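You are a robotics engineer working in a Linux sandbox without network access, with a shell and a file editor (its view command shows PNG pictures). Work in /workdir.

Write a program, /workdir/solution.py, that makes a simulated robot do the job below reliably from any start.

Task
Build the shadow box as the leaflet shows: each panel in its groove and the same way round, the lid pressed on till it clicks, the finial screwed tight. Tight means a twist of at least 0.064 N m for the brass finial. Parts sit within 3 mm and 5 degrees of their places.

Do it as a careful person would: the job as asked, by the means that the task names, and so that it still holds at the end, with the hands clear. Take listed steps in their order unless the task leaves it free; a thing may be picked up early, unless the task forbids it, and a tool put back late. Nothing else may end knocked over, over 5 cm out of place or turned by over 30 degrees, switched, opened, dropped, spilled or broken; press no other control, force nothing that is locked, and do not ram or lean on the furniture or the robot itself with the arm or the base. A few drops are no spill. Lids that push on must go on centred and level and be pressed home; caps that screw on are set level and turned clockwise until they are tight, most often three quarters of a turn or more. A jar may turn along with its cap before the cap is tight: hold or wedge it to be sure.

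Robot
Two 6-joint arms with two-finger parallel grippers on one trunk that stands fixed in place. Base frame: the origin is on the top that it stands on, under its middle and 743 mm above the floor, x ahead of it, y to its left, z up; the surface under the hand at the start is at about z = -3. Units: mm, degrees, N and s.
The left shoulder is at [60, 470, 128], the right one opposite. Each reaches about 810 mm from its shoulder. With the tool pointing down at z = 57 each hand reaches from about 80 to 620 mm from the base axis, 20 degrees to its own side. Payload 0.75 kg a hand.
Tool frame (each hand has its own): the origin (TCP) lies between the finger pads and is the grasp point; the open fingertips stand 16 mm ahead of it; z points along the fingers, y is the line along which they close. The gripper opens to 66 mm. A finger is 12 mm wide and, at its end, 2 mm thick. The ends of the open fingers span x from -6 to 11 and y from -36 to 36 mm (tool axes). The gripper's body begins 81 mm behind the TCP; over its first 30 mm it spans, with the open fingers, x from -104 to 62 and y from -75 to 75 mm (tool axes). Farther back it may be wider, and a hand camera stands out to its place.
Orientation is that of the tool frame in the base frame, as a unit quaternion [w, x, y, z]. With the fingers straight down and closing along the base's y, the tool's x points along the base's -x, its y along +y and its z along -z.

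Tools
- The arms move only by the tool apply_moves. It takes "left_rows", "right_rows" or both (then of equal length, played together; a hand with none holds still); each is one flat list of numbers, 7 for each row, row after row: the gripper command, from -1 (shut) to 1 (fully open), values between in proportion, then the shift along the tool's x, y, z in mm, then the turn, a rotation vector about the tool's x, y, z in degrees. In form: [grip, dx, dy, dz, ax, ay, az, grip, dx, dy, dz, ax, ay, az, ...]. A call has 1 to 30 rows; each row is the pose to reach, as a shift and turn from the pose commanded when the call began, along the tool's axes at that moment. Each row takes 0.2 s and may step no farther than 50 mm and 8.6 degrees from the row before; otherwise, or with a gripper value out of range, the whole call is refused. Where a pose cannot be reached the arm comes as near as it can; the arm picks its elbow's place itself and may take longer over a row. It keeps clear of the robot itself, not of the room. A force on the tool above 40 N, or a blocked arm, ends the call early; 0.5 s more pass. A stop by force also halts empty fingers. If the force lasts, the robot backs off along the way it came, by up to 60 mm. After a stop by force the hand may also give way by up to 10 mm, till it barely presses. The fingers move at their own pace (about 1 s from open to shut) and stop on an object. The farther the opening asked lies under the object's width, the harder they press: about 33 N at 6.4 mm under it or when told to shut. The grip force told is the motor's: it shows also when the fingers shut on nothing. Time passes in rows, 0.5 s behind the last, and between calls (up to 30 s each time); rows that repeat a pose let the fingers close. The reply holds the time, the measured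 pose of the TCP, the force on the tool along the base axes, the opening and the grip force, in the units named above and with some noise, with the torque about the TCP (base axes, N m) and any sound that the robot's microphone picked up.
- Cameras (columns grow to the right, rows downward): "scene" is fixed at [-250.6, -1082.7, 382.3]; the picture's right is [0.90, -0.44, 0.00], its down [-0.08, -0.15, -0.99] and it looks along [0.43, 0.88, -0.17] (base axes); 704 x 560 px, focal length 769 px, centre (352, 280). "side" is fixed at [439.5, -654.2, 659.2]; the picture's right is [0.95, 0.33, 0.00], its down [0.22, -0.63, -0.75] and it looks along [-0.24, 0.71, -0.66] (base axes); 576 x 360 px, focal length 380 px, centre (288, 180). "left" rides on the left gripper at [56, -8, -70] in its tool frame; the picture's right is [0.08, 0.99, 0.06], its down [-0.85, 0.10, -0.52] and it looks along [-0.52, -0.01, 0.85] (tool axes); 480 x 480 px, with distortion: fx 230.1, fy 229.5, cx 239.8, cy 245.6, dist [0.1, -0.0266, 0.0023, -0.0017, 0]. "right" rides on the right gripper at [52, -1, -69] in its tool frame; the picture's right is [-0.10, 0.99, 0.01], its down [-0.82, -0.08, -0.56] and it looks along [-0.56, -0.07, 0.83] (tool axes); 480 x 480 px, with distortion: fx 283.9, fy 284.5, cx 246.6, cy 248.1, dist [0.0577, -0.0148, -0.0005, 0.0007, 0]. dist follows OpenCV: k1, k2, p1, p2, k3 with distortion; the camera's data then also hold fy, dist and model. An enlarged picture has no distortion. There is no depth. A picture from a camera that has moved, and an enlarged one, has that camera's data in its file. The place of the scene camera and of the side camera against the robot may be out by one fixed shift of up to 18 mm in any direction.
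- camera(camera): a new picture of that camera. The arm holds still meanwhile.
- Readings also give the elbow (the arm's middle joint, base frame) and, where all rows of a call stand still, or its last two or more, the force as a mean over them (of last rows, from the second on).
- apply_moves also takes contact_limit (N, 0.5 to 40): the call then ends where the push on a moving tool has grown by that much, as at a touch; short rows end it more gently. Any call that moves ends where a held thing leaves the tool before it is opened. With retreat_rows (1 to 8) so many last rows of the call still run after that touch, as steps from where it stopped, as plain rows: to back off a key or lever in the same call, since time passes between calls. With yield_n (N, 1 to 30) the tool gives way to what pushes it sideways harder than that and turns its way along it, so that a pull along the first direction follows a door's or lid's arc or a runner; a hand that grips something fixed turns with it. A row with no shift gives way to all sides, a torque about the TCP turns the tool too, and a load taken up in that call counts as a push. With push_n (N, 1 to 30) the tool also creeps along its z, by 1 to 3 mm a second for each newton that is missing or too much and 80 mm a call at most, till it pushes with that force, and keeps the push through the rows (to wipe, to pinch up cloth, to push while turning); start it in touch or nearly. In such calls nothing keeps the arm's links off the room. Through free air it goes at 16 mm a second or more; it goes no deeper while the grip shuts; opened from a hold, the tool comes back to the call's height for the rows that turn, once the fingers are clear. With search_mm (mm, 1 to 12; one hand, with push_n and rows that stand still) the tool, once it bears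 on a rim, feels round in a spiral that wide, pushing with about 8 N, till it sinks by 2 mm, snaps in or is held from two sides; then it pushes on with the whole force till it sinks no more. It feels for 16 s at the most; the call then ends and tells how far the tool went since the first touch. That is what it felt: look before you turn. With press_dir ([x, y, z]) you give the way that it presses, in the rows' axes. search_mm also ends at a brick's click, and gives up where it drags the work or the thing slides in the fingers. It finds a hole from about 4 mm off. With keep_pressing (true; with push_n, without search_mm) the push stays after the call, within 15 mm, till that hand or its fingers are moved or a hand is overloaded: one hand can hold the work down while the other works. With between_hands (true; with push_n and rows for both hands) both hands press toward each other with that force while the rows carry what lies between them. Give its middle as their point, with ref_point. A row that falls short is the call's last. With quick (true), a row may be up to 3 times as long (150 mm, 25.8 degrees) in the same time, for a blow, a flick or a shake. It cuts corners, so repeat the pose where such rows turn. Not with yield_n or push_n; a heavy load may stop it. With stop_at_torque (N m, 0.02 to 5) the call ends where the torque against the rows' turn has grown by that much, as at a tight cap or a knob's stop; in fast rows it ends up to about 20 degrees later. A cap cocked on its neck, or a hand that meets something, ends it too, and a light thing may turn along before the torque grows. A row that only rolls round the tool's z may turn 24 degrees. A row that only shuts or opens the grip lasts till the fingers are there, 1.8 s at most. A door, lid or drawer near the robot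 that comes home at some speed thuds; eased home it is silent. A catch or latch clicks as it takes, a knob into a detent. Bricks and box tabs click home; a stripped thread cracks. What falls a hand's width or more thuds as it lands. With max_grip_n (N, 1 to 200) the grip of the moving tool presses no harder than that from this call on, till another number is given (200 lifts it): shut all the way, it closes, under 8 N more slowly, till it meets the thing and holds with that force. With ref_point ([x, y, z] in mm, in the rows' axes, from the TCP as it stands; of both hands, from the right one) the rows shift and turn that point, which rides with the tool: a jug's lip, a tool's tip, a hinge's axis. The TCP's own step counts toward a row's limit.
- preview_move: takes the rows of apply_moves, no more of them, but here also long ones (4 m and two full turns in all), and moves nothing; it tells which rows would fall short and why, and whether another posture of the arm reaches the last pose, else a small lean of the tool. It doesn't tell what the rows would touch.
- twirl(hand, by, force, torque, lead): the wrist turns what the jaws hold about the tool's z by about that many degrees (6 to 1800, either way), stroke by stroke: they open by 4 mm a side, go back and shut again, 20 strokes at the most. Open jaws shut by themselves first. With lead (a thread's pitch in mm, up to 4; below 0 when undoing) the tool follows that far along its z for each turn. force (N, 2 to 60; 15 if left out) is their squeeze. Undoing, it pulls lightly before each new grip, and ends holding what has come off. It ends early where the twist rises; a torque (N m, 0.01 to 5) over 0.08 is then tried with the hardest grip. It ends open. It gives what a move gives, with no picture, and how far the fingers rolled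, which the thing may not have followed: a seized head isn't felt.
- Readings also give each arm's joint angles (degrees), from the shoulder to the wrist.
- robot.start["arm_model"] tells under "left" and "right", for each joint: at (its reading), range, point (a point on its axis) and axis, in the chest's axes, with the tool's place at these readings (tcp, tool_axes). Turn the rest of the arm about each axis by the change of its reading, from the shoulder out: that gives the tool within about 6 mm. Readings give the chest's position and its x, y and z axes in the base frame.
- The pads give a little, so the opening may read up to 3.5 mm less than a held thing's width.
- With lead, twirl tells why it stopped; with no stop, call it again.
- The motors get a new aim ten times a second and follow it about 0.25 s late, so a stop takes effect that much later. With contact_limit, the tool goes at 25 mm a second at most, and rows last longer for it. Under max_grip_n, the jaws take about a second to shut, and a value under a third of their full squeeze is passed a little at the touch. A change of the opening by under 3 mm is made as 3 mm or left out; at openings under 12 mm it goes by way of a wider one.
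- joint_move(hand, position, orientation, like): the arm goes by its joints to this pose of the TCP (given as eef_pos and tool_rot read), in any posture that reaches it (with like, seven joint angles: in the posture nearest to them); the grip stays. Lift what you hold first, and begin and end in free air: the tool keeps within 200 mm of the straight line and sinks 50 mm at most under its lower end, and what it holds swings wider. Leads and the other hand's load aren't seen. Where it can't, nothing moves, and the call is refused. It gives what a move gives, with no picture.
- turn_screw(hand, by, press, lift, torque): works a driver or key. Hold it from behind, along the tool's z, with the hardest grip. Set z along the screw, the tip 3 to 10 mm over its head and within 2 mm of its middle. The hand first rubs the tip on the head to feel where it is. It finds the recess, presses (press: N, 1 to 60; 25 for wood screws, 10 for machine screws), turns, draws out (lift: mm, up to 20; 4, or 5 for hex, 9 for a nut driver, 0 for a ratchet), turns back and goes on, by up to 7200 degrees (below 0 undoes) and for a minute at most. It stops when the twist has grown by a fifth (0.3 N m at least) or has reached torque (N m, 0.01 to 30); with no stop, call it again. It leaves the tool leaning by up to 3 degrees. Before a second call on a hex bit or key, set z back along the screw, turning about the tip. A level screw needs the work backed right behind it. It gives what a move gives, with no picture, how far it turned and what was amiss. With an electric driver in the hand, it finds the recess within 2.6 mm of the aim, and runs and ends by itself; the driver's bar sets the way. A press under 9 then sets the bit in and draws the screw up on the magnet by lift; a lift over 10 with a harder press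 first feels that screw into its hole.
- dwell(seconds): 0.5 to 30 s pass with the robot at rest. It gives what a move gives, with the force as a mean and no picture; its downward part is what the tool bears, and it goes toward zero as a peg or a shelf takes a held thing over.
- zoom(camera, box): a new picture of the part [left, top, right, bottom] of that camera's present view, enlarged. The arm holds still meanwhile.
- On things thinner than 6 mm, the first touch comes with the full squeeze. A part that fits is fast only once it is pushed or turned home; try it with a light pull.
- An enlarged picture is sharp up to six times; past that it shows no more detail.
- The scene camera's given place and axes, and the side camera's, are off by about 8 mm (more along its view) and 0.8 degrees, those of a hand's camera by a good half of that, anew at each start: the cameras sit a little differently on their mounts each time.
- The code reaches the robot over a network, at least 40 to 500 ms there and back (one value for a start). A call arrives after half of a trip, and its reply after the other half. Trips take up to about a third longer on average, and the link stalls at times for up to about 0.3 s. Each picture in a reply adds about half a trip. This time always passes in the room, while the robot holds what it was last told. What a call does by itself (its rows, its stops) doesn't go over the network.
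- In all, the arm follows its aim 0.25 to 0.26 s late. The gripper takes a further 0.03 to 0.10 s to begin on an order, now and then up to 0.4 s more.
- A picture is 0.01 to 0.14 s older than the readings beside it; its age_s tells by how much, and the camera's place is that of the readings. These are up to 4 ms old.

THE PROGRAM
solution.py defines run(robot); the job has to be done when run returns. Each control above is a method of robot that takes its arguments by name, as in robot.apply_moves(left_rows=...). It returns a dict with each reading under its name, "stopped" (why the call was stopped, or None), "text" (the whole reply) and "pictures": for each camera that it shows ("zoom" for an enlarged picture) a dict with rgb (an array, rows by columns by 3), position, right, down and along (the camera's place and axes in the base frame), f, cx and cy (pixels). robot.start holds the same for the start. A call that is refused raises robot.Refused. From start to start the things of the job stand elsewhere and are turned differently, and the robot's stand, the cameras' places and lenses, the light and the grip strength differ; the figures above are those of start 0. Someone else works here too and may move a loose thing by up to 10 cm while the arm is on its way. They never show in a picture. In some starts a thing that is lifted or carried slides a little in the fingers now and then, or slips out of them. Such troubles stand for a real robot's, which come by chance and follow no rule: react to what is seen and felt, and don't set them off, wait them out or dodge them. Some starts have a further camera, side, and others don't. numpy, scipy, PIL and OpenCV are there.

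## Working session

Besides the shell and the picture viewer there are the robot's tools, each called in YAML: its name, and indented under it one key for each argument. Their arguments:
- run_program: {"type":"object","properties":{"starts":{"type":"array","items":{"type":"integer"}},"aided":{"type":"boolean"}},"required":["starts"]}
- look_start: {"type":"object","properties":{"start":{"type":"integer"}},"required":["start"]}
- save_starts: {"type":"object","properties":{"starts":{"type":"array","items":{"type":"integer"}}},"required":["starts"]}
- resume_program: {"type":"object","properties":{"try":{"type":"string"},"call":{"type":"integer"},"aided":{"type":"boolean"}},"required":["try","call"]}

Start 0 reads:
t: 0.0
left_eef_pos: [320.4, 270.4, 286.5]
left_tool_rot: [-0.008, 0.0, 1.0, 0.007]
left_wrist_force: [0.2, -1.1, -0.2]
left_wrist_torque: [-0.02, -0.03, 0.01]
left_opening: 66.0
left_gripper_force: 0.1
left_joint angles: [37.5, -4.3, 0.0, 83.8, 0.0, 101.7, 37.4]
left_elbow: [89.9, 447.0, 432.0]
right_eef_pos: [286.2, -27.5, 256.4]
right_tool_rot: [-0.006, -0.005, 1.0, -0.011]
right_wrist_force: [-0.2, -0.3, -0.4]
right_wrist_torque: [0.02, -0.04, -0.02]
right_opening: 66.0
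right_gripper_force: 0.1
right_joint angles: [62.9, 37.5, 0.0, 27.7, 0.1, 116.3, 62.3]
right_elbow: [165.0, -266.2, 330.0]
chest position: [0.3, -0.0, 128.1]
chest axes: [[1.0, -0.0005, 0.0], [0.0005, 1.0, 0.0], [0.0, 0.0, 1.0]]
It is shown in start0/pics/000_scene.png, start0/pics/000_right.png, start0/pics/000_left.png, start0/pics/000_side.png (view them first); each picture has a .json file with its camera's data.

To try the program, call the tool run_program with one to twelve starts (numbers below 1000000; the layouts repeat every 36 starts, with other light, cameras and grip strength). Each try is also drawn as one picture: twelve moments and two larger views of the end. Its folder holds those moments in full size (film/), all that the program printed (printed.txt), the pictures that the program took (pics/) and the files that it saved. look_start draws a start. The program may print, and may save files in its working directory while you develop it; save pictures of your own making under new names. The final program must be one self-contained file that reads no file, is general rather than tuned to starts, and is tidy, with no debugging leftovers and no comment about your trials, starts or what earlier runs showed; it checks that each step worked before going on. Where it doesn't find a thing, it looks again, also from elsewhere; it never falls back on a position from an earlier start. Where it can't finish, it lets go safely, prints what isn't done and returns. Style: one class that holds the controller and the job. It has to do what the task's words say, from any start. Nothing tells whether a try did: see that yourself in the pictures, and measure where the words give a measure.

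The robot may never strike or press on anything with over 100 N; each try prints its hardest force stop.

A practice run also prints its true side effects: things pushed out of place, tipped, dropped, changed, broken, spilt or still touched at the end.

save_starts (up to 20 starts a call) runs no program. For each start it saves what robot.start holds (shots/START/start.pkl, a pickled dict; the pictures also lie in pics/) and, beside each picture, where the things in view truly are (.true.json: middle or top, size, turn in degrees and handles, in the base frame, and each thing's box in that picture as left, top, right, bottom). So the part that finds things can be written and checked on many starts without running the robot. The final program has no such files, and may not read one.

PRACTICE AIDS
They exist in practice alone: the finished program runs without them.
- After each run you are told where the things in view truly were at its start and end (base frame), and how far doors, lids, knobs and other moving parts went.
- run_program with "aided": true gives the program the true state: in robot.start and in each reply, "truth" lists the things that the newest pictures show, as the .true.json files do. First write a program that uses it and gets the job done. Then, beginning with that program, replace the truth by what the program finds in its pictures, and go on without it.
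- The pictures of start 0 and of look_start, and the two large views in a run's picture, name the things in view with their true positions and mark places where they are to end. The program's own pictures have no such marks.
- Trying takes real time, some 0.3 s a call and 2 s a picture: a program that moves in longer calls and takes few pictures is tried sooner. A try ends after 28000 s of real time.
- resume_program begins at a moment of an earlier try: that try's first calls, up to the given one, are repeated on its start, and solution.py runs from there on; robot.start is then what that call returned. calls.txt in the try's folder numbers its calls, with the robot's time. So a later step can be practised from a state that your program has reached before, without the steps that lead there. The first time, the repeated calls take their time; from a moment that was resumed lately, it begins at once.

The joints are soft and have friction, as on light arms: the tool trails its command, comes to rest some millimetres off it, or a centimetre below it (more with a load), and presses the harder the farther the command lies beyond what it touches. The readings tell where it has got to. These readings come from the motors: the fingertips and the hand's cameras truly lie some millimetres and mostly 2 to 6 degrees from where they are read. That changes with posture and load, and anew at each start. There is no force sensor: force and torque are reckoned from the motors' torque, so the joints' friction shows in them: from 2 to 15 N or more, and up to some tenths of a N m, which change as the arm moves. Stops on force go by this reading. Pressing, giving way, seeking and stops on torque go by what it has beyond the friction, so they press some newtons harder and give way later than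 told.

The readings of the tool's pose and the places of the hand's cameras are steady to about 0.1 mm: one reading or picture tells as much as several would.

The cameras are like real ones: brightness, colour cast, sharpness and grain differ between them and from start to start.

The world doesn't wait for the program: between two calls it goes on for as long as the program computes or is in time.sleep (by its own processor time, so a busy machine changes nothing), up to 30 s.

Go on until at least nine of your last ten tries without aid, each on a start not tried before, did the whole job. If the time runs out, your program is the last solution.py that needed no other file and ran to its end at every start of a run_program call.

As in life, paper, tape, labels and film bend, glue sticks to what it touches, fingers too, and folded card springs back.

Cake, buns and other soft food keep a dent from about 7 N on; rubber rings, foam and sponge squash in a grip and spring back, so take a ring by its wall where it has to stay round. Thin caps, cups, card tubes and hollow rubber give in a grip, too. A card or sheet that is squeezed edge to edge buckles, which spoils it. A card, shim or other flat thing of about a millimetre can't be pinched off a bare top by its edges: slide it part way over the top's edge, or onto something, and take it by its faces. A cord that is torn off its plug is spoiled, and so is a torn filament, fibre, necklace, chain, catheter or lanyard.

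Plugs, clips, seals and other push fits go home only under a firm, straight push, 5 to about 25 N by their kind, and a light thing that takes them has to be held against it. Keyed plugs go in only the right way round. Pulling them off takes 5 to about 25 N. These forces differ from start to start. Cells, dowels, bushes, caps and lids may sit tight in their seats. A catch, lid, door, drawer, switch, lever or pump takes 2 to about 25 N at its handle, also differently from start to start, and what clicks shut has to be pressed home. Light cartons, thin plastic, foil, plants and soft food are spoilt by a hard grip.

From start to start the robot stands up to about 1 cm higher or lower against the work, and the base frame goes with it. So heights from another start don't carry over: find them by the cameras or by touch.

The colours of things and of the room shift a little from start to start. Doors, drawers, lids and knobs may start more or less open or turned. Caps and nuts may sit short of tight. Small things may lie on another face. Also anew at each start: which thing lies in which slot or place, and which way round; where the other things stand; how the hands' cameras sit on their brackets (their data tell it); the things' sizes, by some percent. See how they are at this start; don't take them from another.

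```bash
cd /workdir; ls -laR . | head -50; cat start0/pics/*.json; nproc; free -g; python3 -c "import cv2, scipy, numpy; print(cv2.__version__, scipy.__version__, numpy.__version__)"
```

```text
.:
total 16
drwxr-xr-x  4 agent agent 4096 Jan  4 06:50 .
drwxr-xr-x 22 root  root  4096 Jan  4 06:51 ..
drwxr-xr-x  2 agent agent 4096 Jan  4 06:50 pics
drwxr-xr-x  3 agent agent 4096 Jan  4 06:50 start0

./pics:
total 8
drwxr-xr-x 2 agent agent 4096 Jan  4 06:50 .
drwxr-xr-x 4 agent agent 4096 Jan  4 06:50 ..

./start0:
total 12
drwxr-xr-x 3 agent agent 4096 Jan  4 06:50 .
drwxr-xr-x 4 agent agent 4096 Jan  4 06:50 ..
drwxr-xr-x 2 agent agent 4096 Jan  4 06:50 pics

./start0/pics:
total 1492
drwxr-xr-x 2 agent agent   4096 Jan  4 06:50 .
drwxr-xr-x 3 agent agent   4096 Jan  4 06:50 ..
-rw-r--r-- 1 agent agent    271 Jan  1  1970 000_left.json
-rw-r--r-- 1 agent agent 257418 Jan  1  1970 000_left.png
-rw-r--r-- 1 agent agent    274 Jan  1  1970 000_right.json
-rw-r--r-- 1 agent agent 355211 Jan  1  1970 000_right.png
-rw-r--r-- 1 agent agent    198 Jan  1  1970 000_scene.json
-rw-r--r-- 1 agent agent 581151 Jan  1  1970 000_scene.png
-rw-r--r-- 1 agent agent    195 Jan  1  1970 000_side.json
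-rw-r--r-- 1 agent agent 306423 Jan  1  1970 000_side.png
{"position": [263.9, 263.6, 356.7], "right": [-0.078, 0.9956, -0.0509], "down": [0.8582, 0.093, 0.5048], "along": [0.5073, -0.0042, -0.8618], "f": 230.1, "cx": 239.8, "cy": 245.6, "fy": 229.5, "dist": [0.1, -0.0266, 0.0023, -0.0017, 0], "model": "radial", "age_s": 0.026}{"position": [235.5, -28.6, 326.3], "right": [0.0933, 0.9949, -0.0383], "down": [0.831, -0.0566, 0.5533], "along": [0.5484, -0.0835, -0.832], "f": 283.9, "cx": 246.6, "cy": 248.1, "fy": 284.5, "dist": [0.0577, -0.0148, -0.0005, 0.0007, 0], "model": "radial", "age_s": 0.024}{"position": [-250.6, -1082.7, 382.3], "right": [0.8978, -0.4403, 0.0], "down": [-0.0755, -0.1539, -0.9852], "along": [0.4338, 0.8846, -0.1714], "f": 769.3, "cx": 352.0, "cy": 280.0, "age_s": 0.048}{"position": [439.5, -654.2, 659.2], "right": [0.9451, 0.3269, 0.0], "down": [0.2173, -0.6282, -0.7471], "along": [-0.2442, 0.7061, -0.6647], "f": 380.2, "cx": 288.0, "cy": 180.0, "age_s": 0.034}2
               total        used        free      shared  buff/cache   available
Mem:               3           0           3           0           0           3
Swap:              0           0           0
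4.12.0 1.16.1 2.3.5
```

View /workdir/start0/pics/000_scene.png

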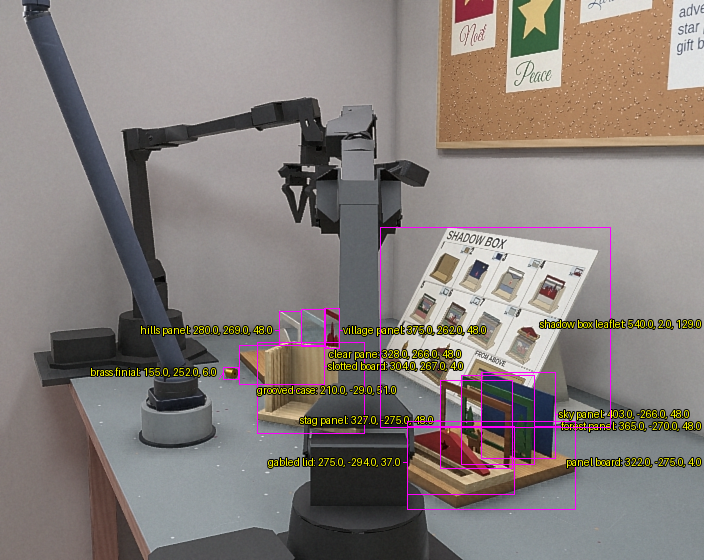

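View /workdir/start0/pics/000_right.png

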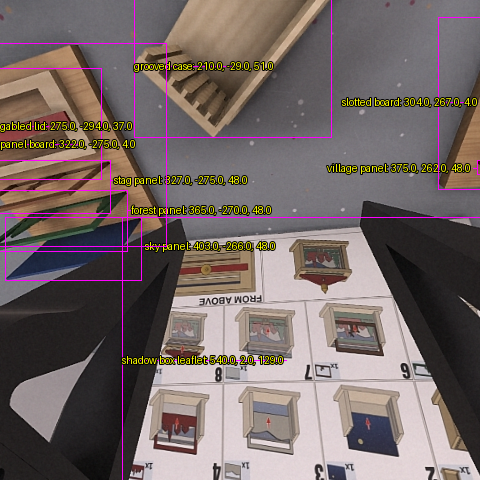

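View /workdir/start0/pics/000_left.png

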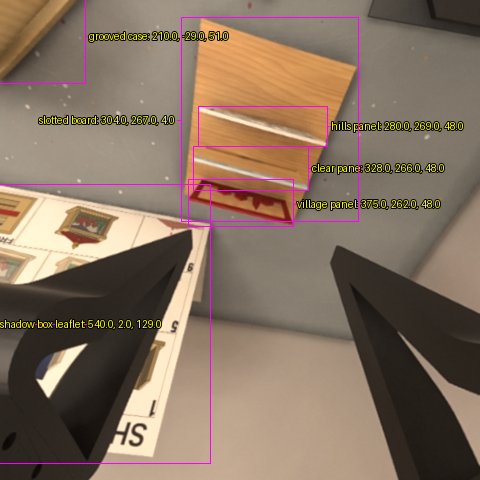

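View /workdir/start0/pics/000_side.png

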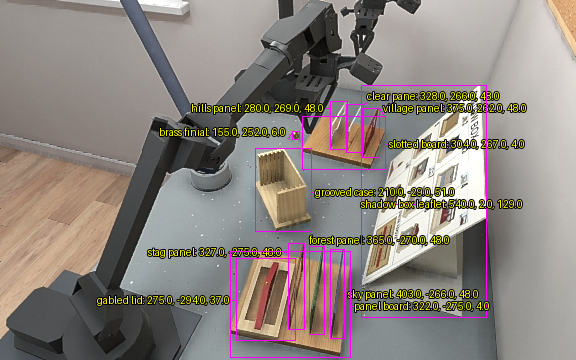

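save_starts:
  starts: [0,1,2,3,4,5,6,7,8,9,10,11,12,13,14,15,16,17,18,19]

```text
shots/0: start.pkl, pics/000_scene.true.json, pics/000_right.true.json, pics/000_left.true.json, pics/000_side.true.json
shots/1: start.pkl, pics/000_scene.true.json, pics/000_right.true.json, pics/000_left.true.json, pics/000_side.true.json
shots/2: start.pkl, pics/000_scene.true.json, pics/000_right.true.json, pics/000_left.true.json, pics/000_side.true.json
shots/3: start.pkl, pics/000_scene.true.json, pics/000_right.true.json, pics/000_left.true.json, pics/000_side.true.json
shots/4: start.pkl, pics/000_scene.true.json, pics/000_right.true.json, pics/000_left.true.json, pics/000_side.true.json
shots/5: start.pkl, pics/000_scene.true.json, pics/000_right.true.json, pics/000_left.true.json, pics/000_side.true.json
shots/6: start.pkl, pics/000_scene.true.json, pics/000_right.true.json, pics/000_left.true.json, pics/000_side.true.json
shots/7: start.pkl, pics/000_scene.true.json, pics/000_right.true.json, pics/000_left.true.json, pics/000_side.true.json
shots/8: start.pkl, pics/000_scene.true.json, pics/000_right.true.json, pics/000_left.true.json, pics/000_side.true.json
shots/9: start.pkl, pics/000_scene.true.json, pics/000_right.true.json, pics/000_left.true.json, pics/000_side.true.json
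shots/10: start.pkl, pics/000_scene.true.json, pics/000_right.true.json, pics/000_left.true.json, pics/000_side.true.json
shots/11: start.pkl, pics/000_scene.true.json, pics/000_right.true.json, pics/000_left.true.json, pics/000_side.true.json
shots/12: start.pkl, pics/000_scene.true.json, pics/000_right.true.json, pics/000_left.true.json, pics/000_side.true.json
shots/13: start.pkl, pics/000_scene.true.json, pics/000_right.true.json, pics/000_left.true.json, pics/000_side.true.json
shots/14: start.pkl, pics/000_scene.true.json, pics/000_right.true.json, pics/000_left.true.json, pics/000_side.true.json
shots/15: start.pkl, pics/000_scene.true.json, pics/000_right.true.json, pics/000_left.true.json, pics/000_side.true.json
shots/16: start.pkl, pics/000_scene.true.json, pics/000_right.true.json, pics/000_left.true.json, pics/000_side.true.json
shots/17: start.pkl, pics/000_scene.true.json, pics/000_right.true.json, pics/000_left.true.json, pics/000_side.true.json
shots/18: start.pkl, pics/000_scene.true.json, pics/000_right.true.json, pics/000_left.true.json, pics/000_side.true.json
shots/19: start.pkl, pics/000_scene.true.json, pics/000_right.true.json, pics/000_left.true.json, pics/000_side.true.json
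```

```bash
cd /workdir; ls -R shots | head -40; cat shots/0/pics/*scene.true.json
```

```text
shots:
0
1
10
11
12
13
14
15
16
17
18
19
2
3
4
5
6
7
8
9

shots/0:
pics
start.pkl

shots/0/pics:
000_left.json
000_left.png
000_left.true.json
000_right.json
000_right.png
000_right.true.json
000_scene.json
000_scene.png
000_scene.true.json
000_side.json
000_side.png
000_side.true.json

{"time_s": 0.0, "things": [{"name": "grooved case", "centre": [210.0, -29.0, 51.0], "size": [168.0, 88.0, 109.0], "yaw": -51.0, "tilt": 0, "foot_top_z": [-3.0, 106.0], "box": [257, 342, 364, 433]}, {"name": "sky panel", "centre": [403.0, -266.0, 48.0], "size": [133.0, 3.0, 95.0], "yaw": 97.0, "tilt": 0, "foot_top_z": [0.0, 96.0], "box": [481, 372, 555, 458]}, {"name": "hills panel", "centre": [280.0, 269.0, 48.0], "size": [133.0, 3.0, 95.0], "yaw": -94.0, "tilt": 0, "foot_top_z": [0.0, 96.0], "box": [279, 311, 301, 345]}, {"name": "village panel", "centre": [375.0, 262.0, 48.0], "size": [133.0, 3.0, 95.0], "yaw": 86.0, "tilt": 0, "foot_top_z": [0.0, 96.0], "box": [324, 308, 339, 348]}, {"name": "forest panel", "centre": [365.0, -270.0, 48.0], "size": [133.0, 3.0, 95.0], "yaw": 97.0, "tilt": 0, "foot_top_z": [0.0, 96.0], "box": [461, 375, 534, 464]}, {"name": "stag panel", "centre": [327.0, -275.0, 48.0], "size": [133.0, 3.0, 95.0], "yaw": -83.0, "tilt": 0, "foot_top_z": [0.0, 96.0], "box": [440, 380, 512, 468]}, {"name": "clear pane", "centre": [328.0, 266.0, 48.0], "size": [133.0, 3.0, 95.0], "yaw": 86.0, "tilt": 0, "foot_top_z": [0.0, 96.0], "box": [301, 309, 325, 346]}, {"name": "gabled lid", "centre": [275.0, -294.0, 37.0], "size": [157.0, 76.0, 50.0], "yaw": 97.0, "tilt": 0, "foot_top_z": [12.0, 62.0], "box": [407, 426, 514, 494]}, {"name": "brass finial", "centre": [155.0, 252.0, 6.0], "size":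 [19.0, 19.0, 29.0], "yaw": 120.0, "tilt": 90, "foot_top_z": [-3.0, 16.0], "box": [223, 367, 238, 379]}, {"name": "slotted board", "centre": [304.0, 267.0, 4.0], "size": [181.0, 200.0, 15.0], "yaw": -94.0, "tilt": 0, "foot_top_z": [-3.0, 12.0], "box": [239, 345, 324, 384]}, {"name": "shadow box leaflet", "centre": [540.0, 2.0, 129.0], "size": [420.0, 193.0, 265.0], "yaw": -91.0, "tilt": 0, "foot_top_z": [-3.0, 262.0], "box": [380, 227, 610, 427]}, {"name": "panel board", "centre": [322.0, -275.0, 4.0], "size": [181.0, 200.0, 15.0], "yaw": -83.0, "tilt": 0, "foot_top_z": [-3.0, 12.0], "box": [407, 421, 575, 509]}]}
```

save_starts:
  starts: [20,21,22,23,24,25,26,27,28,29,30,31,32,33,34,35,36,37,72,73]

```text
shots/20: start.pkl, pics/000_scene.true.json, pics/000_right.true.json, pics/000_left.true.json, pics/000_side.true.json
shots/21: start.pkl, pics/000_scene.true.json, pics/000_right.true.json, pics/000_left.true.json, pics/000_side.true.json
shots/22: start.pkl, pics/000_scene.true.json, pics/000_right.true.json, pics/000_left.true.json, pics/000_side.true.json
shots/23: start.pkl, pics/000_scene.true.json, pics/000_right.true.json, pics/000_left.true.json, pics/000_side.true.json
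shots/24: start.pkl, pics/000_scene.true.json, pics/000_right.true.json, pics/000_left.true.json, pics/000_side.true.json
shots/25: start.pkl, pics/000_scene.true.json, pics/000_right.true.json, pics/000_left.true.json, pics/000_side.true.json
shots/26: start.pkl, pics/000_scene.true.json, pics/000_right.true.json, pics/000_left.true.json, pics/000_side.true.json
shots/27: start.pkl, pics/000_scene.true.json, pics/000_right.true.json, pics/000_left.true.json, pics/000_side.true.json
shots/28: start.pkl, pics/000_scene.true.json, pics/000_right.true.json, pics/000_left.true.json, pics/000_side.true.json
shots/29: start.pkl, pics/000_scene.true.json, pics/000_right.true.json, pics/000_left.true.json, pics/000_side.true.json
shots/30: start.pkl, pics/000_scene.true.json, pics/000_right.true.json, pics/000_left.true.json, pics/000_side.true.json
shots/31: start.pkl, pics/000_scene.true.json, pics/000_right.true.json, pics/000_left.true.json, pics/000_side.true.json
shots/32: start.pkl, pics/000_scene.true.json, pics/000_right.true.json, pics/000_left.true.json, pics/000_side.true.json
shots/33: start.pkl, pics/000_scene.true.json, pics/000_right.true.json, pics/000_left.true.json, pics/000_side.true.json
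shots/34: start.pkl, pics/000_scene.true.json, pics/000_right.true.json, pics/000_left.true.json, pics/000_side.true.json
shots/35: start.pkl, pics/000_scene.true.json, pics/000_right.true.json, pics/000_left.true.json, pics/000_side.true.json
shots/36: start.pkl, pics/000_scene.true.json, pics/000_right.true.json, pics/000_left.true.json, pics/000_side.true.json
shots/37: start.pkl, pics/000_scene.true.json, pics/000_right.true.json, pics/000_left.true.json, pics/000_side.true.json
shots/72: start.pkl, pics/000_scene.true.json, pics/000_right.true.json, pics/000_left.true.json, pics/000_side.true.json
shots/73: start.pkl, pics/000_scene.true.json, pics/000_right.true.json, pics/000_left.true.json, pics/000_side.true.json
```

```bash
cd /workdir; cat > /tmp/a.py <<'E'
import pickle, json, glob, numpy as np
d=pickle.load(open('shots/0/start.pkl','rb'))
for k,v in d.items():
    if k=='pictures':
        for c,p in v.items(): print(c,{a:(b if a!='rgb' else b.shape) for a,b in p.items()})
    else: print(k,repr(v))
E
python3 /tmp/a.py
cat > /tmp/b.py <<'E'
import pickle, json, glob, numpy as np, os
S=sorted(int(x) for x in os.listdir('shots'))
T={}
for s in S:
    t={}
    for f in glob.glob(f'shots/{s}/pics/*.true.json'):
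        for th in json.load(open(f))['things']: t[th['name']]=th
    T[s]=t
names=sorted({n for t in T.values() for n in t})
for n in names:
    print(n)
    if 'panel' in n and 'sky' not in n and 'board' not in n or 'clear' in n: continue
    for s in S:
        t=T[s].get(n)
        print('  ',s,None if t is None else (*[int(x) for x in t['centre']],'|',*[int(x) for x in t['size']],'|',int(t['yaw']),t['tilt'],int(t['foot_top_z'][0])))
E
python3 /tmp/b.py | tr -d "'(),"
```

```text
stopped None
text 't: 0.0\nleft_eef_pos: [320.4, 270.4, 286.5]\nleft_tool_rot: [-0.008, 0.0, 1.0, 0.007]\nleft_wrist_force: [0.2, -1.1, -0.2]\nleft_wrist_torque: [-0.02, -0.03, 0.01]\nleft_opening: 66.0\nleft_gripper_force: 0.1\nleft_joint angles: [37.5, -4.3, 0.0, 83.8, 0.0, 101.7, 37.4]\nleft_elbow: [89.9, 447.0, 432.0]\nright_eef_pos: [286.2, -27.5, 256.4]\nright_tool_rot: [-0.006, -0.005, 1.0, -0.011]\nright_wrist_force: [-0.2, -0.3, -0.4]\nright_wrist_torque: [0.02, -0.04, -0.02]\nright_opening: 66.0\nright_gripper_force: 0.1\nright_joint angles: [62.9, 37.5, 0.0, 27.7, 0.1, 116.3, 62.3]\nright_elbow: [165.0, -266.2, 330.0]\nchest position: [0.3, -0.0, 128.1]\nchest axes: [[1.0, -0.0005, 0.0], [0.0005, 1.0, 0.0], [0.0, 0.0, 1.0]]'
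t 0.0
left_eef_pos [320.4, 270.4, 286.5]
left_tool_rot [-0.008, 0.0, 1.0, 0.007]
left_wrist_force [0.2, -1.1, -0.2]
left_wrist_torque [-0.02, -0.03, 0.01]
left_opening 66.0
left_gripper_force 0.1
left_joint angles [37.5, -4.3, 0.0, 83.8, 0.0, 101.7, 37.4]
left_elbow [89.9, 447.0, 432.0]
right_eef_pos [286.2, -27.5, 256.4]
right_tool_rot [-0.006, -0.005, 1.0, -0.011]
right_wrist_force [-0.2, -0.3, -0.4]
right_wrist_torque [0.02, -0.04, -0.02]
right_opening 66.0
right_gripper_force 0.1
right_joint angles [62.9, 37.5, 0.0, 27.7, 0.1, 116.3, 62.3]
right_elbow [165.0, -266.2, 330.0]
chest position [0.3, -0.0, 128.1]
chest axes [[1.0, -0.0005, 0.0], [0.0005, 1.0, 0.0], [0.0, 0.0, 1.0]]
scene {'position': array([ -250.6, -1082.7,   382.3]), 'right': array([ 0.8978, -0.4403,  0.    ]), 'down': array([-0.0755, -0.1539, -0.9852]), 'along': array([ 0.4338,  0.8846, -0.1714]), 'f': 769.3, 'cx': 352.0, 'cy': 280.0, 'age_s': 0.048, 'rgb': (560, 704, 3)}
right {'position': array([235.5, -28.6, 326.3]), 'right': array([ 0.0933,  0.9949, -0.0383]), 'down': array([ 0.831 , -0.0566,  0.5533]), 'along': array([ 0.5484, -0.0835, -0.832 ]), 'f': 283.9, 'cx': 246.6, 'cy': 248.1, 'fy': 284.5, 'dist': array([ 0.0577, -0.0148, -0.0005,  0.0007,  0.    ]), 'model': 'radial', 'age_s': 0.024, 'rgb': (480, 480, 3)}
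left {'position': array([263.9, 263.6, 356.7]), 'right': array([-0.078 ,  0.9956, -0.0509]), 'down': array([0.8582, 0.093 , 0.5048]), 'along': array([ 0.5073, -0.0042, -0.8618]), 'f': 230.1, 'cx': 239.8, 'cy': 245.6, 'fy': 229.5, 'dist': array([ 0.1   , -0.0266,  0.0023, -0.0017,  0.    ]), 'model': 'radial', 'age_s': 0.026, 'rgb': (480, 480, 3)}
side {'position': array([ 439.5, -654.2,  659.2]), 'right': array([0.9451, 0.3269, 0.    ]), 'down': array([ 0.2173, -0.6282, -0.7471]), 'along': array([-0.2442,  0.7061, -0.6647]), 'f': 380.2, 'cx': 288.0, 'cy': 180.0, 'age_s': 0.034, 'rgb': (360, 576, 3)}
arm_model {'left': {'at': [37.48, -4.29, 0.0, 83.8, -0.02, 101.73, 37.42], 'range': [[-175.0, 175.0], [-104.0, 70.0], [0.0, 0.0], [2.0, 178.0], [-175.0, 175.0], [-105.0, 126.0], [-175.0, 175.0]], 'point': [[60.0, 470.0, -48.0], [60.0, 470.0, 0.0], [60.0, 470.0, 0.0], [89.3, 447.5, 303.6], [245.4, 327.9, 340.1], [323.4, 268.0, 358.3], [321.7, 269.5, 253.6]], 'axis': [[0.0, 0.0, -1.0], [0.6084, 0.7936, 0.0], [0.0, 0.0, 0.0], [0.6084, 0.7936, 0.0], [-0.7803, 0.5982, -0.1821], [0.6084, 0.7937, 0.0004], [0.0169, -0.0135, 0.9998]], 'slides': [False, False, False, False, False, False, False], 'tcp': [320.1, 270.7, 158.6], 'tool_axes': [[-0.9999, -0.0001, 0.0161], [0.0001, 0.9999, 0.0135], [-0.0161, 0.0135, -0.9998]]}, 'right': {'at': [62.88, 37.45, 0.0, 27.71, 0.11, 116.25, 62.35], 'range': [[-175.0, 175.0], [-104.0, 70.0], [0.0, 0.0], [2.0, 178.0], [-175.0, 175.0], [-105.0, 126.0], [-175.0, 175.0]], 'point': [[60.0, -470.0, -48.0], [60.0, -470.0, 0.0], [60.0, -470.0, 0.0], [164.7, -265.5, 202.0], [247.5, -104.0, 286.0], [288.8, -23.2, 328.0], [287.5, -25.4, 223.3]], 'axis': [[0.0, 0.0, 1.0], [-0.89, 0.4559, 0.0], [0.0, 0.0, 0.0], [-0.89, 0.4559, 0.0], [0.4137, 0.8077, 0.42], [-0.8904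, 0.4552, 0.0018], [-0.0128, -0.0212, -0.9997]], 'slides': [False, False, False, False, False, False, False], 'tcp': [286.4, -27.5, 128.3], 'tool_axes': [[-0.9999, -0.0092, 0.0123], [-0.0095, 0.9997, -0.0211], [-0.0121, -0.0212, -0.9997]]}}
brass finial
   0 155 252 6 | 19 19 29 | 120 90 -3
   1 193 302 8 | 19 19 28 | -11 90 -1
   2 41 306 18 | 19 19 28 | 68 90 7
   3 93 286 7 | 21 21 32 | -171 90 -4
   4 116 306 12 | 19 19 28 | 104 63 -5
   5 192 337 5 | 21 21 31 | -147 90 -7
   6 63 313 5 | 19 19 28 | 52 90 -4
   7 31 236 9 | 21 21 32 | 136 90 -1
   8 230 280 5 | 20 20 30 | -164 90 -6
   9 262 337 3 | 18 18 28 | -17 90 -8
   10 87 268 28 | 19 19 29 | -19 0 13
   11 12 243 10 | 21 21 32 | -167 90 0
   12 184 291 3 | 19 19 29 | 106 90 -7
   13 147 323 1 | 19 19 29 | -72 90 -11
   14 189 292 7 | 21 21 31 | -31 90 -6
   15 174 347 22 | 19 19 28 | 25 90 10
   16 142 364 25 | 20 20 29 | 16 90 13
   17 242 369 23 | 21 21 32 | 16 90 10
   18 94 340 9 | 20 20 30 | 67 90 -1
   19 174 317 5 | 20 20 30 | -76 90 -5
   20 68 230 9 | 21 21 31 | -83 90 -1
   21 242 479 5 | 19 19 28 | 70 90 -7
   22 182 300 9 | 21 21 32 | 27 90 -1
   23 245 315 3 | 19 19 29 | -179 90 -7
   24 242 340 7 | 19 19 28 | -10 90 -5
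   25 171 351 7 | 21 21 31 | 60 90 -3
   26 61 272 8 | 19 19 28 | 41 90 -2
   27 167 348 2 | 20 20 30 | 45 90 -8
   28 90 316 2 | 20 20 30 | 30 90 -8
   29 202 299 6 | 21 21 31 | -162 90 -6
   30 169 327 8 | 19 19 28 | 137 90 -2
   31 90 249 4 | 20 20 31 | 128 90 -8
   32 170 324 3 | 20 20 30 | -159 90 -7
   33 175 332 3 | 19 19 28 | -35 90 -7
   34 208 322 25 | 20 20 30 | -111 90 13
   35 131 299 8 | 19 19 29 | -156 90 -2
   36 155 252 6 | 19 19 29 | 120 90 -3
   37 193 302 8 | 19 19 28 | -11 90 -1
   72 155 252 6 | 19 19 29 | 120 90 -3
   73 193 302 8 | 19 19 28 | -11 90 -1
clear pane
forest panel
four-hook tree half
   0 None
   1 None
   2 290 -780 94 | 160 5 191 | -89 0 -2
   3 None
   4 None
   5 None
   6 None
   7 None
   8 None
   9 None
   10 None
   11 None
   12 None
   13 None
   14 None
   15 None
   16 438 -749 103 | 165 5 198 | -85 0 4
   17 None
   18 None
   19 None
   20 None
   21 None
   22 None
   23 None
   24 None
   25 None
   26 None
   27 265 -767 89 | 156 5 187 | -150 0 -5
   28 None
   29 None
   30 None
   31 None
   32 None
   33 None
   34 None
   35 None
   36 None
   37 None
   72 None
   73 None
gabled lid
   0 275 -294 37 | 157 76 50 | 97 0 12
   1 176 -279 37 | 153 74 49 | -91 7 5
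   2 66 -216 34 | 155 75 50 | 6 0 9
   3 239 -291 37 | 175 85 56 | -58 7 1
   4 152 -300 37 | 155 75 50 | -93 7 4
   5 172 -200 39 | 170 83 55 | 57 0 12
   6 179 -196 36 | 154 75 49 | 36 0 11
   7 132 -261 44 | 176 85 56 | 98 0 16
   8 425 221 37 | 167 81 54 | -104 0 11
   9 227 -315 30 | 153 74 49 | -104 8 -6
   10 126 -273 39 | 158 77 51 | -136 0 13
   11 29 -223 45 | 175 85 56 | 102 0 17
   12 222 -295 31 | 158 76 51 | 89 7 -1
   13 151 -216 31 | 160 78 51 | -93 21 -8
   14 191 -286 41 | 170 83 55 | 93 0 14
   15 236 -231 34 | 156 76 50 | -112 9 -2
   16 175 -261 41 | 161 78 52 | 180 0 15
   17 158 -249 40 | 176 85 56 | 97 0 12
   18 173 -220 42 | 168 81 54 | 39 0 16
   19 85 -278 29 | 163 79 52 | -87 12 -5
   20 251 -316 42 | 170 82 54 | 93 0 15
   21 233 -134 31 | 153 74 49 | 115 9 -4
   22 107 -231 44 | 175 85 56 | -88 0 16
   23 268 -280 30 | 157 76 51 | 71 8 -7
   24 152 -272 38 | 157 76 50 | -131 0 13
   25 175 -235 37 | 172 84 55 | 43 8 -3
   26 263 240 38 | 153 74 49 | -82 0 13
   27 119 -216 32 | 165 80 53 | -58 10 -8
   28 175 296 35 | 167 81 54 | -81 0 8
   29 406 234 40 | 170 83 55 | -105 0 13
   30 158 -269 38 | 154 75 49 | 80 0 13
   31 205 -291 35 | 168 82 54 | -100 11 -5
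   32 272 -240 27 | 165 80 53 | -71 12 -7
   33 41 -275 28 | 156 76 50 | -107 9 -7
   34 87 -197 39 | 164 80 53 | 122 8 0
   35 52 -207 38 | 157 76 50 | -105 0 13
   36 275 -294 37 | 157 76 50 | 97 0 12
   37 176 -279 37 | 153 74 49 | -91 7 5
   72 275 -294 37 | 157 76 50 | 97 0 12
   73 176 -279 37 | 153 74 49 | -91 7 5
grooved case
   0 210 -29 51 | 168 88 109 | -51 0 -3
   1 233 30 52 | 163 85 106 | -94 0 -1
   2 160 20 48 | 165 86 108 | -82 0 -6
   3 299 51 57 | 186 97 121 | -28 0 -4
   4 226 -9 52 | 165 86 108 | 116 0 -2
   5 321 47 54 | 181 95 118 | -68 0 -5
   6 190 18 49 | 164 86 107 | -147 0 -4
   7 239 14 59 | 187 98 122 | -96 0 -1
   8 282 -1 52 | 178 93 116 | 17 0 -6
   9 359 -19 47 | 163 85 106 | -92 0 -6
   10 157 38 53 | 168 88 110 | -104 0 -2
   11 167 10 60 | 186 97 121 | 170 0 0
   12 350 53 48 | 168 88 109 | 44 0 -7
   13 281 15 47 | 171 89 111 | 147 0 -8
   14 301 60 56 | 181 95 118 | 19 0 -3
   15 295 66 52 | 167 87 108 | -35 0 -2
   16 207 -3 56 | 172 90 112 | -100 0 0
   17 315 24 56 | 187 98 122 | -106 0 -5
   18 258 19 57 | 179 93 116 | -124 0 -1
   19 250 44 51 | 174 91 113 | 67 0 -5
   20 253 -29 58 | 181 95 118 | -3 0 -1
   21 350 88 49 | 163 85 106 | 149 0 -4
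   22 165 -11 59 | 186 97 121 | 95 0 -1
   23 366 54 48 | 168 88 109 | 82 0 -7
   24 276 -17 52 | 167 87 109 | -87 0 -2
   25 278 66 56 | 183 96 119 | 37 0 -3
   26 198 -26 51 | 163 85 106 | 165 0 -2
   27 242 0 49 | 176 92 114 | -90 0 -8
   28 210 29 49 | 178 93 116 | 179 0 -8
   29 295 73 55 | 181 95 118 | 159 0 -4
   30 269 58 52 | 164 86 107 | 158 0 -2
   31 289 42 53 | 179 94 116 | -89 0 -5
   32 347 71 50 | 175 92 114 | 35 0 -7
   33 257 3 47 | 166 87 108 | -82 0 -7
   34 246 11 57 | 175 91 114 | 126 0 0
   35 211 83 52 | 167 88 109 | 165 0 -2
   36 210 -29 51 | 168 88 109 | -51 0 -3
   37 233 30 52 | 163 85 106 | -94 0 -1
   72 210 -29 51 | 168 88 109 | -51 0 -3
   73 233 30 52 | 163 85 106 | -94 0 -1
hills panel
panel board
   0 322 -275 4 | 181 200 15 | -83 0 -3
   1 259 -269 6 | 176 195 15 | -95 0 -1
   2 152 -214 2 | 179 197 15 | -94 0 -6
   3 304 -188 5 | 201 222 17 | -83 0 -4
   4 229 -272 5 | 178 197 15 | -95 0 -2
   5 262 -242 4 | 196 216 16 | -120 0 -5
   6 205 -243 4 | 177 196 15 | -140 0 -4
   7 192 -246 7 | 202 224 17 | -85 0 -1
   8 368 235 3 | 192 213 16 | 76 0 -6
   9 315 -247 2 | 176 194 15 | -98 0 -6
   10 219 -233 6 | 182 201 15 | -92 0 -2
   11 127 -267 8 | 201 222 17 | -104 0 0
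   12 313 -255 1 | 181 200 15 | -105 0 -7
   13 264 -213 0 | 184 204 16 | -92 0 -8
   14 265 -229 5 | 196 216 16 | -94 0 -3
   15 340 -180 5 | 180 199 15 | -99 0 -2
   16 273 -212 8 | 185 205 16 | -87 0 0
   17 249 -215 4 | 202 224 17 | -100 0 -5
   18 272 -247 7 | 193 213 16 | -98 0 -1
   19 307 303 3 | 187 207 16 | -103 0 -5
   20 298 -238 7 | 195 216 16 | -84 0 -1
   21 354 -165 3 | 176 195 15 | -93 0 -4
   22 195 -252 7 | 201 222 17 | -107 0 -1
   23 365 279 1 | 181 200 15 | -98 0 -7
   24 246 -287 5 | 180 199 15 | -100 0 -2
   25 302 -192 5 | 198 219 17 | -113 0 -3
   26 207 234 6 | 176 195 15 | 103 0 -2
   27 208 232 0 | 190 210 16 | -79 0 -8
   28 250 308 0 | 192 212 16 | -83 0 -8
   29 349 250 5 | 196 216 16 | 75 0 -4
   30 211 -279 6 | 177 196 15 | -100 0 -2
   31 311 -236 3 | 193 214 16 | -83 0 -5
   32 393 -182 1 | 189 209 16 | -87 0 -7
   33 169 -231 1 | 179 198 15 | -112 0 -7
   34 196 -267 8 | 188 208 16 | -111 0 0
   35 117 -247 6 | 181 200 15 | -112 0 -2
   36 322 -275 4 | 181 200 15 | -83 0 -3
   37 259 -269 6 | 176 195 15 | -95 0 -1
   72 322 -275 4 | 181 200 15 | -83 0 -3
   73 259 -269 6 | 176 195 15 | -95 0 -1
shadow box leaflet
   0 540 2 129 | 420 193 265 | -91 0 -3
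   1 519 -102 131 | 420 193 265 | -104 0 -1
   2 403 128 127 | 420 193 265 | -96 0 -6
   3 521 50 129 | 420 193 265 | -86 0 -4
   4 482 6 131 | 420 193 265 | -91 0 -2
   5 543 8 128 | 420 193 265 | -96 0 -5
   6 464 52 129 | 420 193 265 | -88 0 -4
   7 463 43 131 | 420 193 265 | -93 0 -1
   8 520 -167 127 | 420 193 265 | -102 0 -6
   9 596 -38 127 | 420 193 265 | -96 0 -6
   10 459 14 131 | 420 193 265 | -80 0 -2
   11 413 -22 132 | 420 193 265 | -93 0 0
   12 565 -93 126 | 420 193 265 | -92 0 -7
   13 514 -78 125 | 420 193 265 | -92 0 -8
   14 560 48 130 | 420 193 265 | -93 0 -3
   15 561 60 130 | 420 193 265 | -86 0 -2
   16 492 85 132 | 420 193 265 | -84 0 0
   17 565 21 128 | 420 193 265 | -96 0 -5
   18 530 -3 132 | 420 193 265 | -78 0 -1
   19 480 -43 128 | 420 193 265 | -101 0 -5
   20 496 141 131 | 420 193 265 | -93 0 -1
   21 564 167 128 | 420 193 265 | -86 0 -4
   22 493 -100 131 | 420 193 265 | -105 0 -1
   23 603 55 126 | 420 193 265 | -94 0 -7
   24 525 -96 130 | 420 193 265 | -104 0 -2
   25 558 15 129 | 420 193 265 | -92 0 -3
   26 459 62 131 | 420 193 265 | -78 0 -2
   27 480 -84 124 | 420 193 265 | -92 0 -8
   28 446 -101 124 | 420 193 265 | -99 0 -8
   29 543 -92 129 | 420 193 265 | -106 0 -4
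   30 499 -75 131 | 420 193 265 | -102 0 -2
   31 547 -2 127 | 420 193 265 | -82 0 -5
   32 610 -2 125 | 420 193 265 | -87 0 -7
   33 489 -27 126 | 420 193 265 | -103 0 -7
   34 472 -47 133 | 420 193 265 | -100 0 0
   35 444 -74 131 | 420 193 265 | -104 0 -2
   36 540 2 129 | 420 193 265 | -91 0 -3
   37 519 -102 131 | 420 193 265 | -104 0 -1
   72 540 2 129 | 420 193 265 | -91 0 -3
   73 519 -101 131 | 420 193 265 | -104 0 -1
sky panel
   0 403 -266 48 | 133 3 95 | 97 0 0
   1 350 234 49 | 130 3 93 | -106 0 2
   2 156 -214 45 | 132 3 94 | -94 0 -2
   3 393 -177 53 | 148 3 106 | 97 0 0
   4 308 -279 49 | 131 3 94 | 85 0 2
   5 337 -286 51 | 144 3 103 | 60 0 0
   6 256 -304 46 | 130 3 93 | 40 0 0
   7 240 -243 56 | 149 3 106 | -85 0 3
   8 324 246 49 | 142 3 101 | -104 0 -2
   9 393 -258 44 | 129 3 92 | 82 0 -2
   10 144 275 50 | 134 3 96 | 105 0 2
   11 214 -289 57 | 148 3 106 | 76 0 4
   12 392 -276 45 | 134 3 95 | 75 0 -3
   13 346 -215 44 | 136 3 97 | 88 0 -4
   14 352 -236 53 | 144 3 103 | 85 0 1
   15 420 -193 49 | 133 3 95 | 81 0 1
   16 270 322 52 | 136 3 98 | 99 0 4
   17 338 -230 53 | 149 3 106 | 80 0 -1
   18 216 286 54 | 142 3 102 | -78 0 3
   19 389 285 48 | 138 3 99 | 77 0 -1
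   20 385 -229 54 | 144 3 103 | 96 0 3
   21 432 -169 46 | 130 3 93 | 87 0 -1
   22 240 -266 56 | 148 3 106 | -107 0 3
   23 445 268 45 | 133 3 95 | 82 0 -3
   24 326 -300 49 | 133 3 95 | 80 0 1
   25 383 -227 53 | 146 3 104 | 67 0 1
   26 130 216 48 | 130 3 93 | -77 0 2
   27 292 249 46 | 140 3 100 | 101 0 -4
   28 335 319 46 | 141 3 101 | 97 0 -4
   29 231 -285 52 | 144 3 103 | 57 0 1
   30 289 -293 49 | 130 3 93 | 80 0 2
   31 396 -225 50 | 142 3 102 | 97 0 -1
   32 352 345 46 | 139 3 100 | -79 0 -3
   33 359 247 44 | 132 3 94 | -102 0 -3
   34 274 -297 53 | 139 3 99 | 69 0 4
   35 192 -277 49 | 133 3 95 | 68 0 2
   36 403 -266 48 | 133 3 95 | 97 0 0
   37 350 234 49 | 130 3 93 | -106 0 2
   72 403 -266 48 | 133 3 95 | 97 0 0
   73 350 234 49 | 130 3 93 | -105 0 2
slotted board
   0 304 267 4 | 181 200 15 | -94 0 -3
   1 328 240 6 | 176 195 15 | -105 0 -1
   2 127 272 2 | 179 197 15 | -68 0 -6
   3 253 294 5 | 201 222 17 | -82 0 -4
   4 210 251 5 | 178 197 15 | -126 0 -2
   5 347 329 4 | 196 216 16 | -75 0 -5
   6 214 239 4 | 177 196 15 | -91 0 -4
   7 190 256 7 | 202 224 17 | -93 0 -1
   8 253 -264 3 | 192 213 16 | 81 0 -6
   9 393 265 2 | 176 194 15 | -98 0 -6
   10 167 281 6 | 182 201 15 | -75 0 -2
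   11 197 259 8 | 201 222 17 | -94 0 0
   12 332 310 1 | 181 200 15 | -86 0 -7
   13 287 284 0 | 184 204 16 | -94 0 -8
   14 345 272 5 | 196 216 16 | -90 0 -3
   15 265 333 5 | 180 199 15 | -76 0 -2
   16 246 318 8 | 185 205 16 | -81 0 0
   17 332 303 4 | 202 224 17 | -96 0 -5
   18 241 291 7 | 193 213 16 | -78 0 -1
   19 220 -254 3 | 187 207 16 | -97 0 -5
   20 206 253 7 | 195 216 16 | -67 0 -1
   21 265 354 3 | 176 195 15 | -94 0 -4
   22 329 218 7 | 201 222 17 | -102 0 -1
   23 366 -203 1 | 181 200 15 | -87 0 -7
   24 375 217 5 | 180 199 15 | -102 0 -2
   25 343 303 5 | 198 219 17 | -90 0 -3
   26 218 -239 6 | 176 195 15 | 74 0 -2
   27 236 -243 0 | 190 210 16 | -95 0 -8
   28 168 -238 0 | 192 212 16 | -92 0 -8
   29 210 -271 5 | 196 216 16 | 57 0 -4
   30 313 242 6 | 177 196 15 | -99 0 -2
   31 277 263 3 | 193 214 16 | -74 0 -5
   32 327 340 1 | 189 209 16 | -80 0 -7
   33 336 252 1 | 179 198 15 | -102 0 -7
   34 274 242 8 | 188 208 16 | -102 0 0
   35 258 229 6 | 181 200 15 | -105 0 -2
   36 304 267 4 | 181 200 15 | -94 0 -3
   37 328 240 6 | 176 195 15 | -105 0 -1
   72 304 267 4 | 181 200 15 | -94 0 -3
   73 328 240 6 | 176 195 15 | -105 0 -1
stag panel
tree board
   0 None
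   1 None
   2 252 -765 2 | 201 163 15 | -89 0 -6
   3 None
   4 None
   5 None
   6 None
   7 None
   8 None
   9 None
   10 None
   11 None
   12 None
   13 None
   14 None
   15 None
   16 397 -737 8 | 208 168 16 | -85 0 0
   17 None
   18 None
   19 None
   20 None
   21 None
   22 None
   23 None
   24 None
   25 None
   26 None
   27 259 -727 -1 | 197 159 15 | -150 0 -8
   28 260 -753 -1 | 199 161 15 | -92 0 -8
   29 None
   30 None
   31 None
   32 None
   33 None
   34 None
   35 None
   36 None
   37 None
   72 None
   73 None
two-hook tree half
   0 None
   1 None
   2 213 -761 99 | 139 5 203 | -89 0 -2
   3 None
   4 None
   5 None
   6 None
   7 None
   8 None
   9 None
   10 None
   11 None
   12 None
   13 None
   14 None
   15 None
   16 None
   17 None
   18 None
   19 None
   20 None
   21 None
   22 None
   23 None
   24 None
   25 None
   26 None
   27 246 -694 95 | 136 5 199 | -150 1 -5
   28 None
   29 None
   30 None
   31 None
   32 None
   33 None
   34 None
   35 None
   36 None
   37 None
   72 None
   73 None
village panel
```

```bash
cd /workdir; mkdir -p v; cat > /tmp/m.py <<'E'
import cv2, numpy as np
def sheet(files, out, cols, size=None, crop=None):
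    ims=[]
    for f in files:
        im=cv2.imread(f)
        if crop: im=im[crop[1]:crop[3],crop[0]:crop[2]]
        if size: im=cv2.resize(im,size,interpolation=cv2.INTER_AREA)
        im=im.copy(); cv2.putText(im,f.split('/')[1],(5,20),0,.7,(0,255,255),2)
        ims.append(im)
    while len(ims)%cols: ims.append(ims[0]*0)
    cv2.imwrite(out,np.vstack([np.hstack(ims[i:i+cols]) for i in range(0,len(ims),cols)]))
sheet([f'shots/{s}/pics/000_side.png' for s in range(1,13)],'v/a.jpg',3,(576,360))
sheet([f'shots/{s}/pics/000_scene.png' for s in range(1,13)],'v/b.jpg',4,(440,350))
E
python3 /tmp/m.py; python3 - <<'E'
import pickle,numpy as np
np.set_printoptions(suppress=True,precision=2)
for s in [0,36,72,1,37,73,2,3,4,5,6,7,8]:
    d=pickle.load(open(f'/workdir/shots/{s}/start.pkl','rb'))
    print(s,d['left_eef_pos'],d['right_eef_pos'],[(c,p['position'],p['f']) if c in('scene','side') else (c,p['f']) for c,p in d['pictures'].items()])
E
```

```text
0 [320.4, 270.4, 286.5] [286.2, -27.5, 256.4] [('scene', array([ -250.6, -1082.7,   382.3]), 769.3), ('right', 283.9), ('left', 230.1), ('side', array([ 439.5, -654.2,  659.2]), 380.2)]
36 [335.7, 251.0, 275.8] [286.6, -19.4, 233.7] [('scene', array([ -650.7, -1742.3,   964.1]), 769.3), ('right', 280.7), ('left', 237.7), ('side', array([ -12.8, -451.1,  858.5]), 410.7)]
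72 [369.6, 259.1, 235.5] [286.3, -24.2, 234.1] [('scene', array([-368.3, -568.9,  407.4]), 769.3), ('right', 237.1), ('left', 273.1), ('side', array([ -573.6, -1076.1,  1059.4]), 494.5)]
1 [319.3, 151.2, 237.2] [328.1, -126.6, 236.0] [('scene', array([-324.4, -548.6,  478.1]), 765.9), ('right', 242.0), ('left', 280.9), ('side', array([-103.9, -826. ,  953.9]), 494.5)]
37 [327.7, 130.3, 236.5] [330.5, -119.9, 236.1] [('scene', array([-458.4, -398.5,  435. ]), 656.7), ('right', 228.9), ('left', 268.4), ('side', array([-238.7, -850.2,  854.4]), 494.5)]
73 [313.4, 164.3, 286.9] [321.0, -145.1, 236.6] [('scene', array([-444.9, -464. ,  338.9]), 668.1), ('right', 254.9), ('left', 253.3), ('side', array([576.5, 379.7, 782.5]), 385.4)]
2 [284.4, 394.9, 274.2] [394.4, -468.7, 202.0] [('scene', array([-536.2, -624.6,  381.1]), 556.5), ('right', 260.6), ('left', 270.0), ('side', array([ -706.1, -1163.1,  1088.3]), 494.5)]
3 [275.1, 223.4, 320.2] [349.4, -43.8, 238.1] [('scene', array([   69.6, -1149.3,   462.9]), 769.3), ('right', 236.6), ('left', 224.4), ('side', array([-471.3, -976.9, 1229.5]), 494.5)]
4 [323.3, 142.2, 235.5] [310.5, -167.4, 268.9] [('scene', array([  89.3, -831.5,  327.5]), 769.3), ('right', 227.3), ('left', 281.6), ('side', array([-1004.4, -2165.7,  1270.3]), 494.5)]
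5 [312.6, 164.9, 237.4] [335.5, -103.8, 236.4] [('scene', array([-304.5, -557.2,  421.6]), 769.3), ('right', 242.7), ('left', 245.1), ('side', array([ -845.4, -1308.4,  1367.9]), 494.5)]
6 [328.9, 129.7, 260.8] [330.4, -121.5, 233.6] [('scene', array([ 362.5, -784.1,  341.1]), 769.3), ('right', 233.6), ('left', 260.2), ('side', array([-185.2, -631.2,  595.9]), 493.2)]
7 [318.9, 153.3, 261.8] [275.4, -84.1, 287.3] [('scene', array([-264.7, -617. ,  458. ]), 727.0), ('right', 245.9), ('left', 280.9), ('side', array([-680. , -915.8, 1109.9]), 494.5)]
8 [334.3, 342.4, 310.5] [285.7, -29.6, 233.9] [('scene', array([ 382.9, -735.6,  439.2]), 758.3), ('right', 278.0), ('left', 238.5), ('side', array([-501.5, -828.2, 1282. ]), 494.5)]
```

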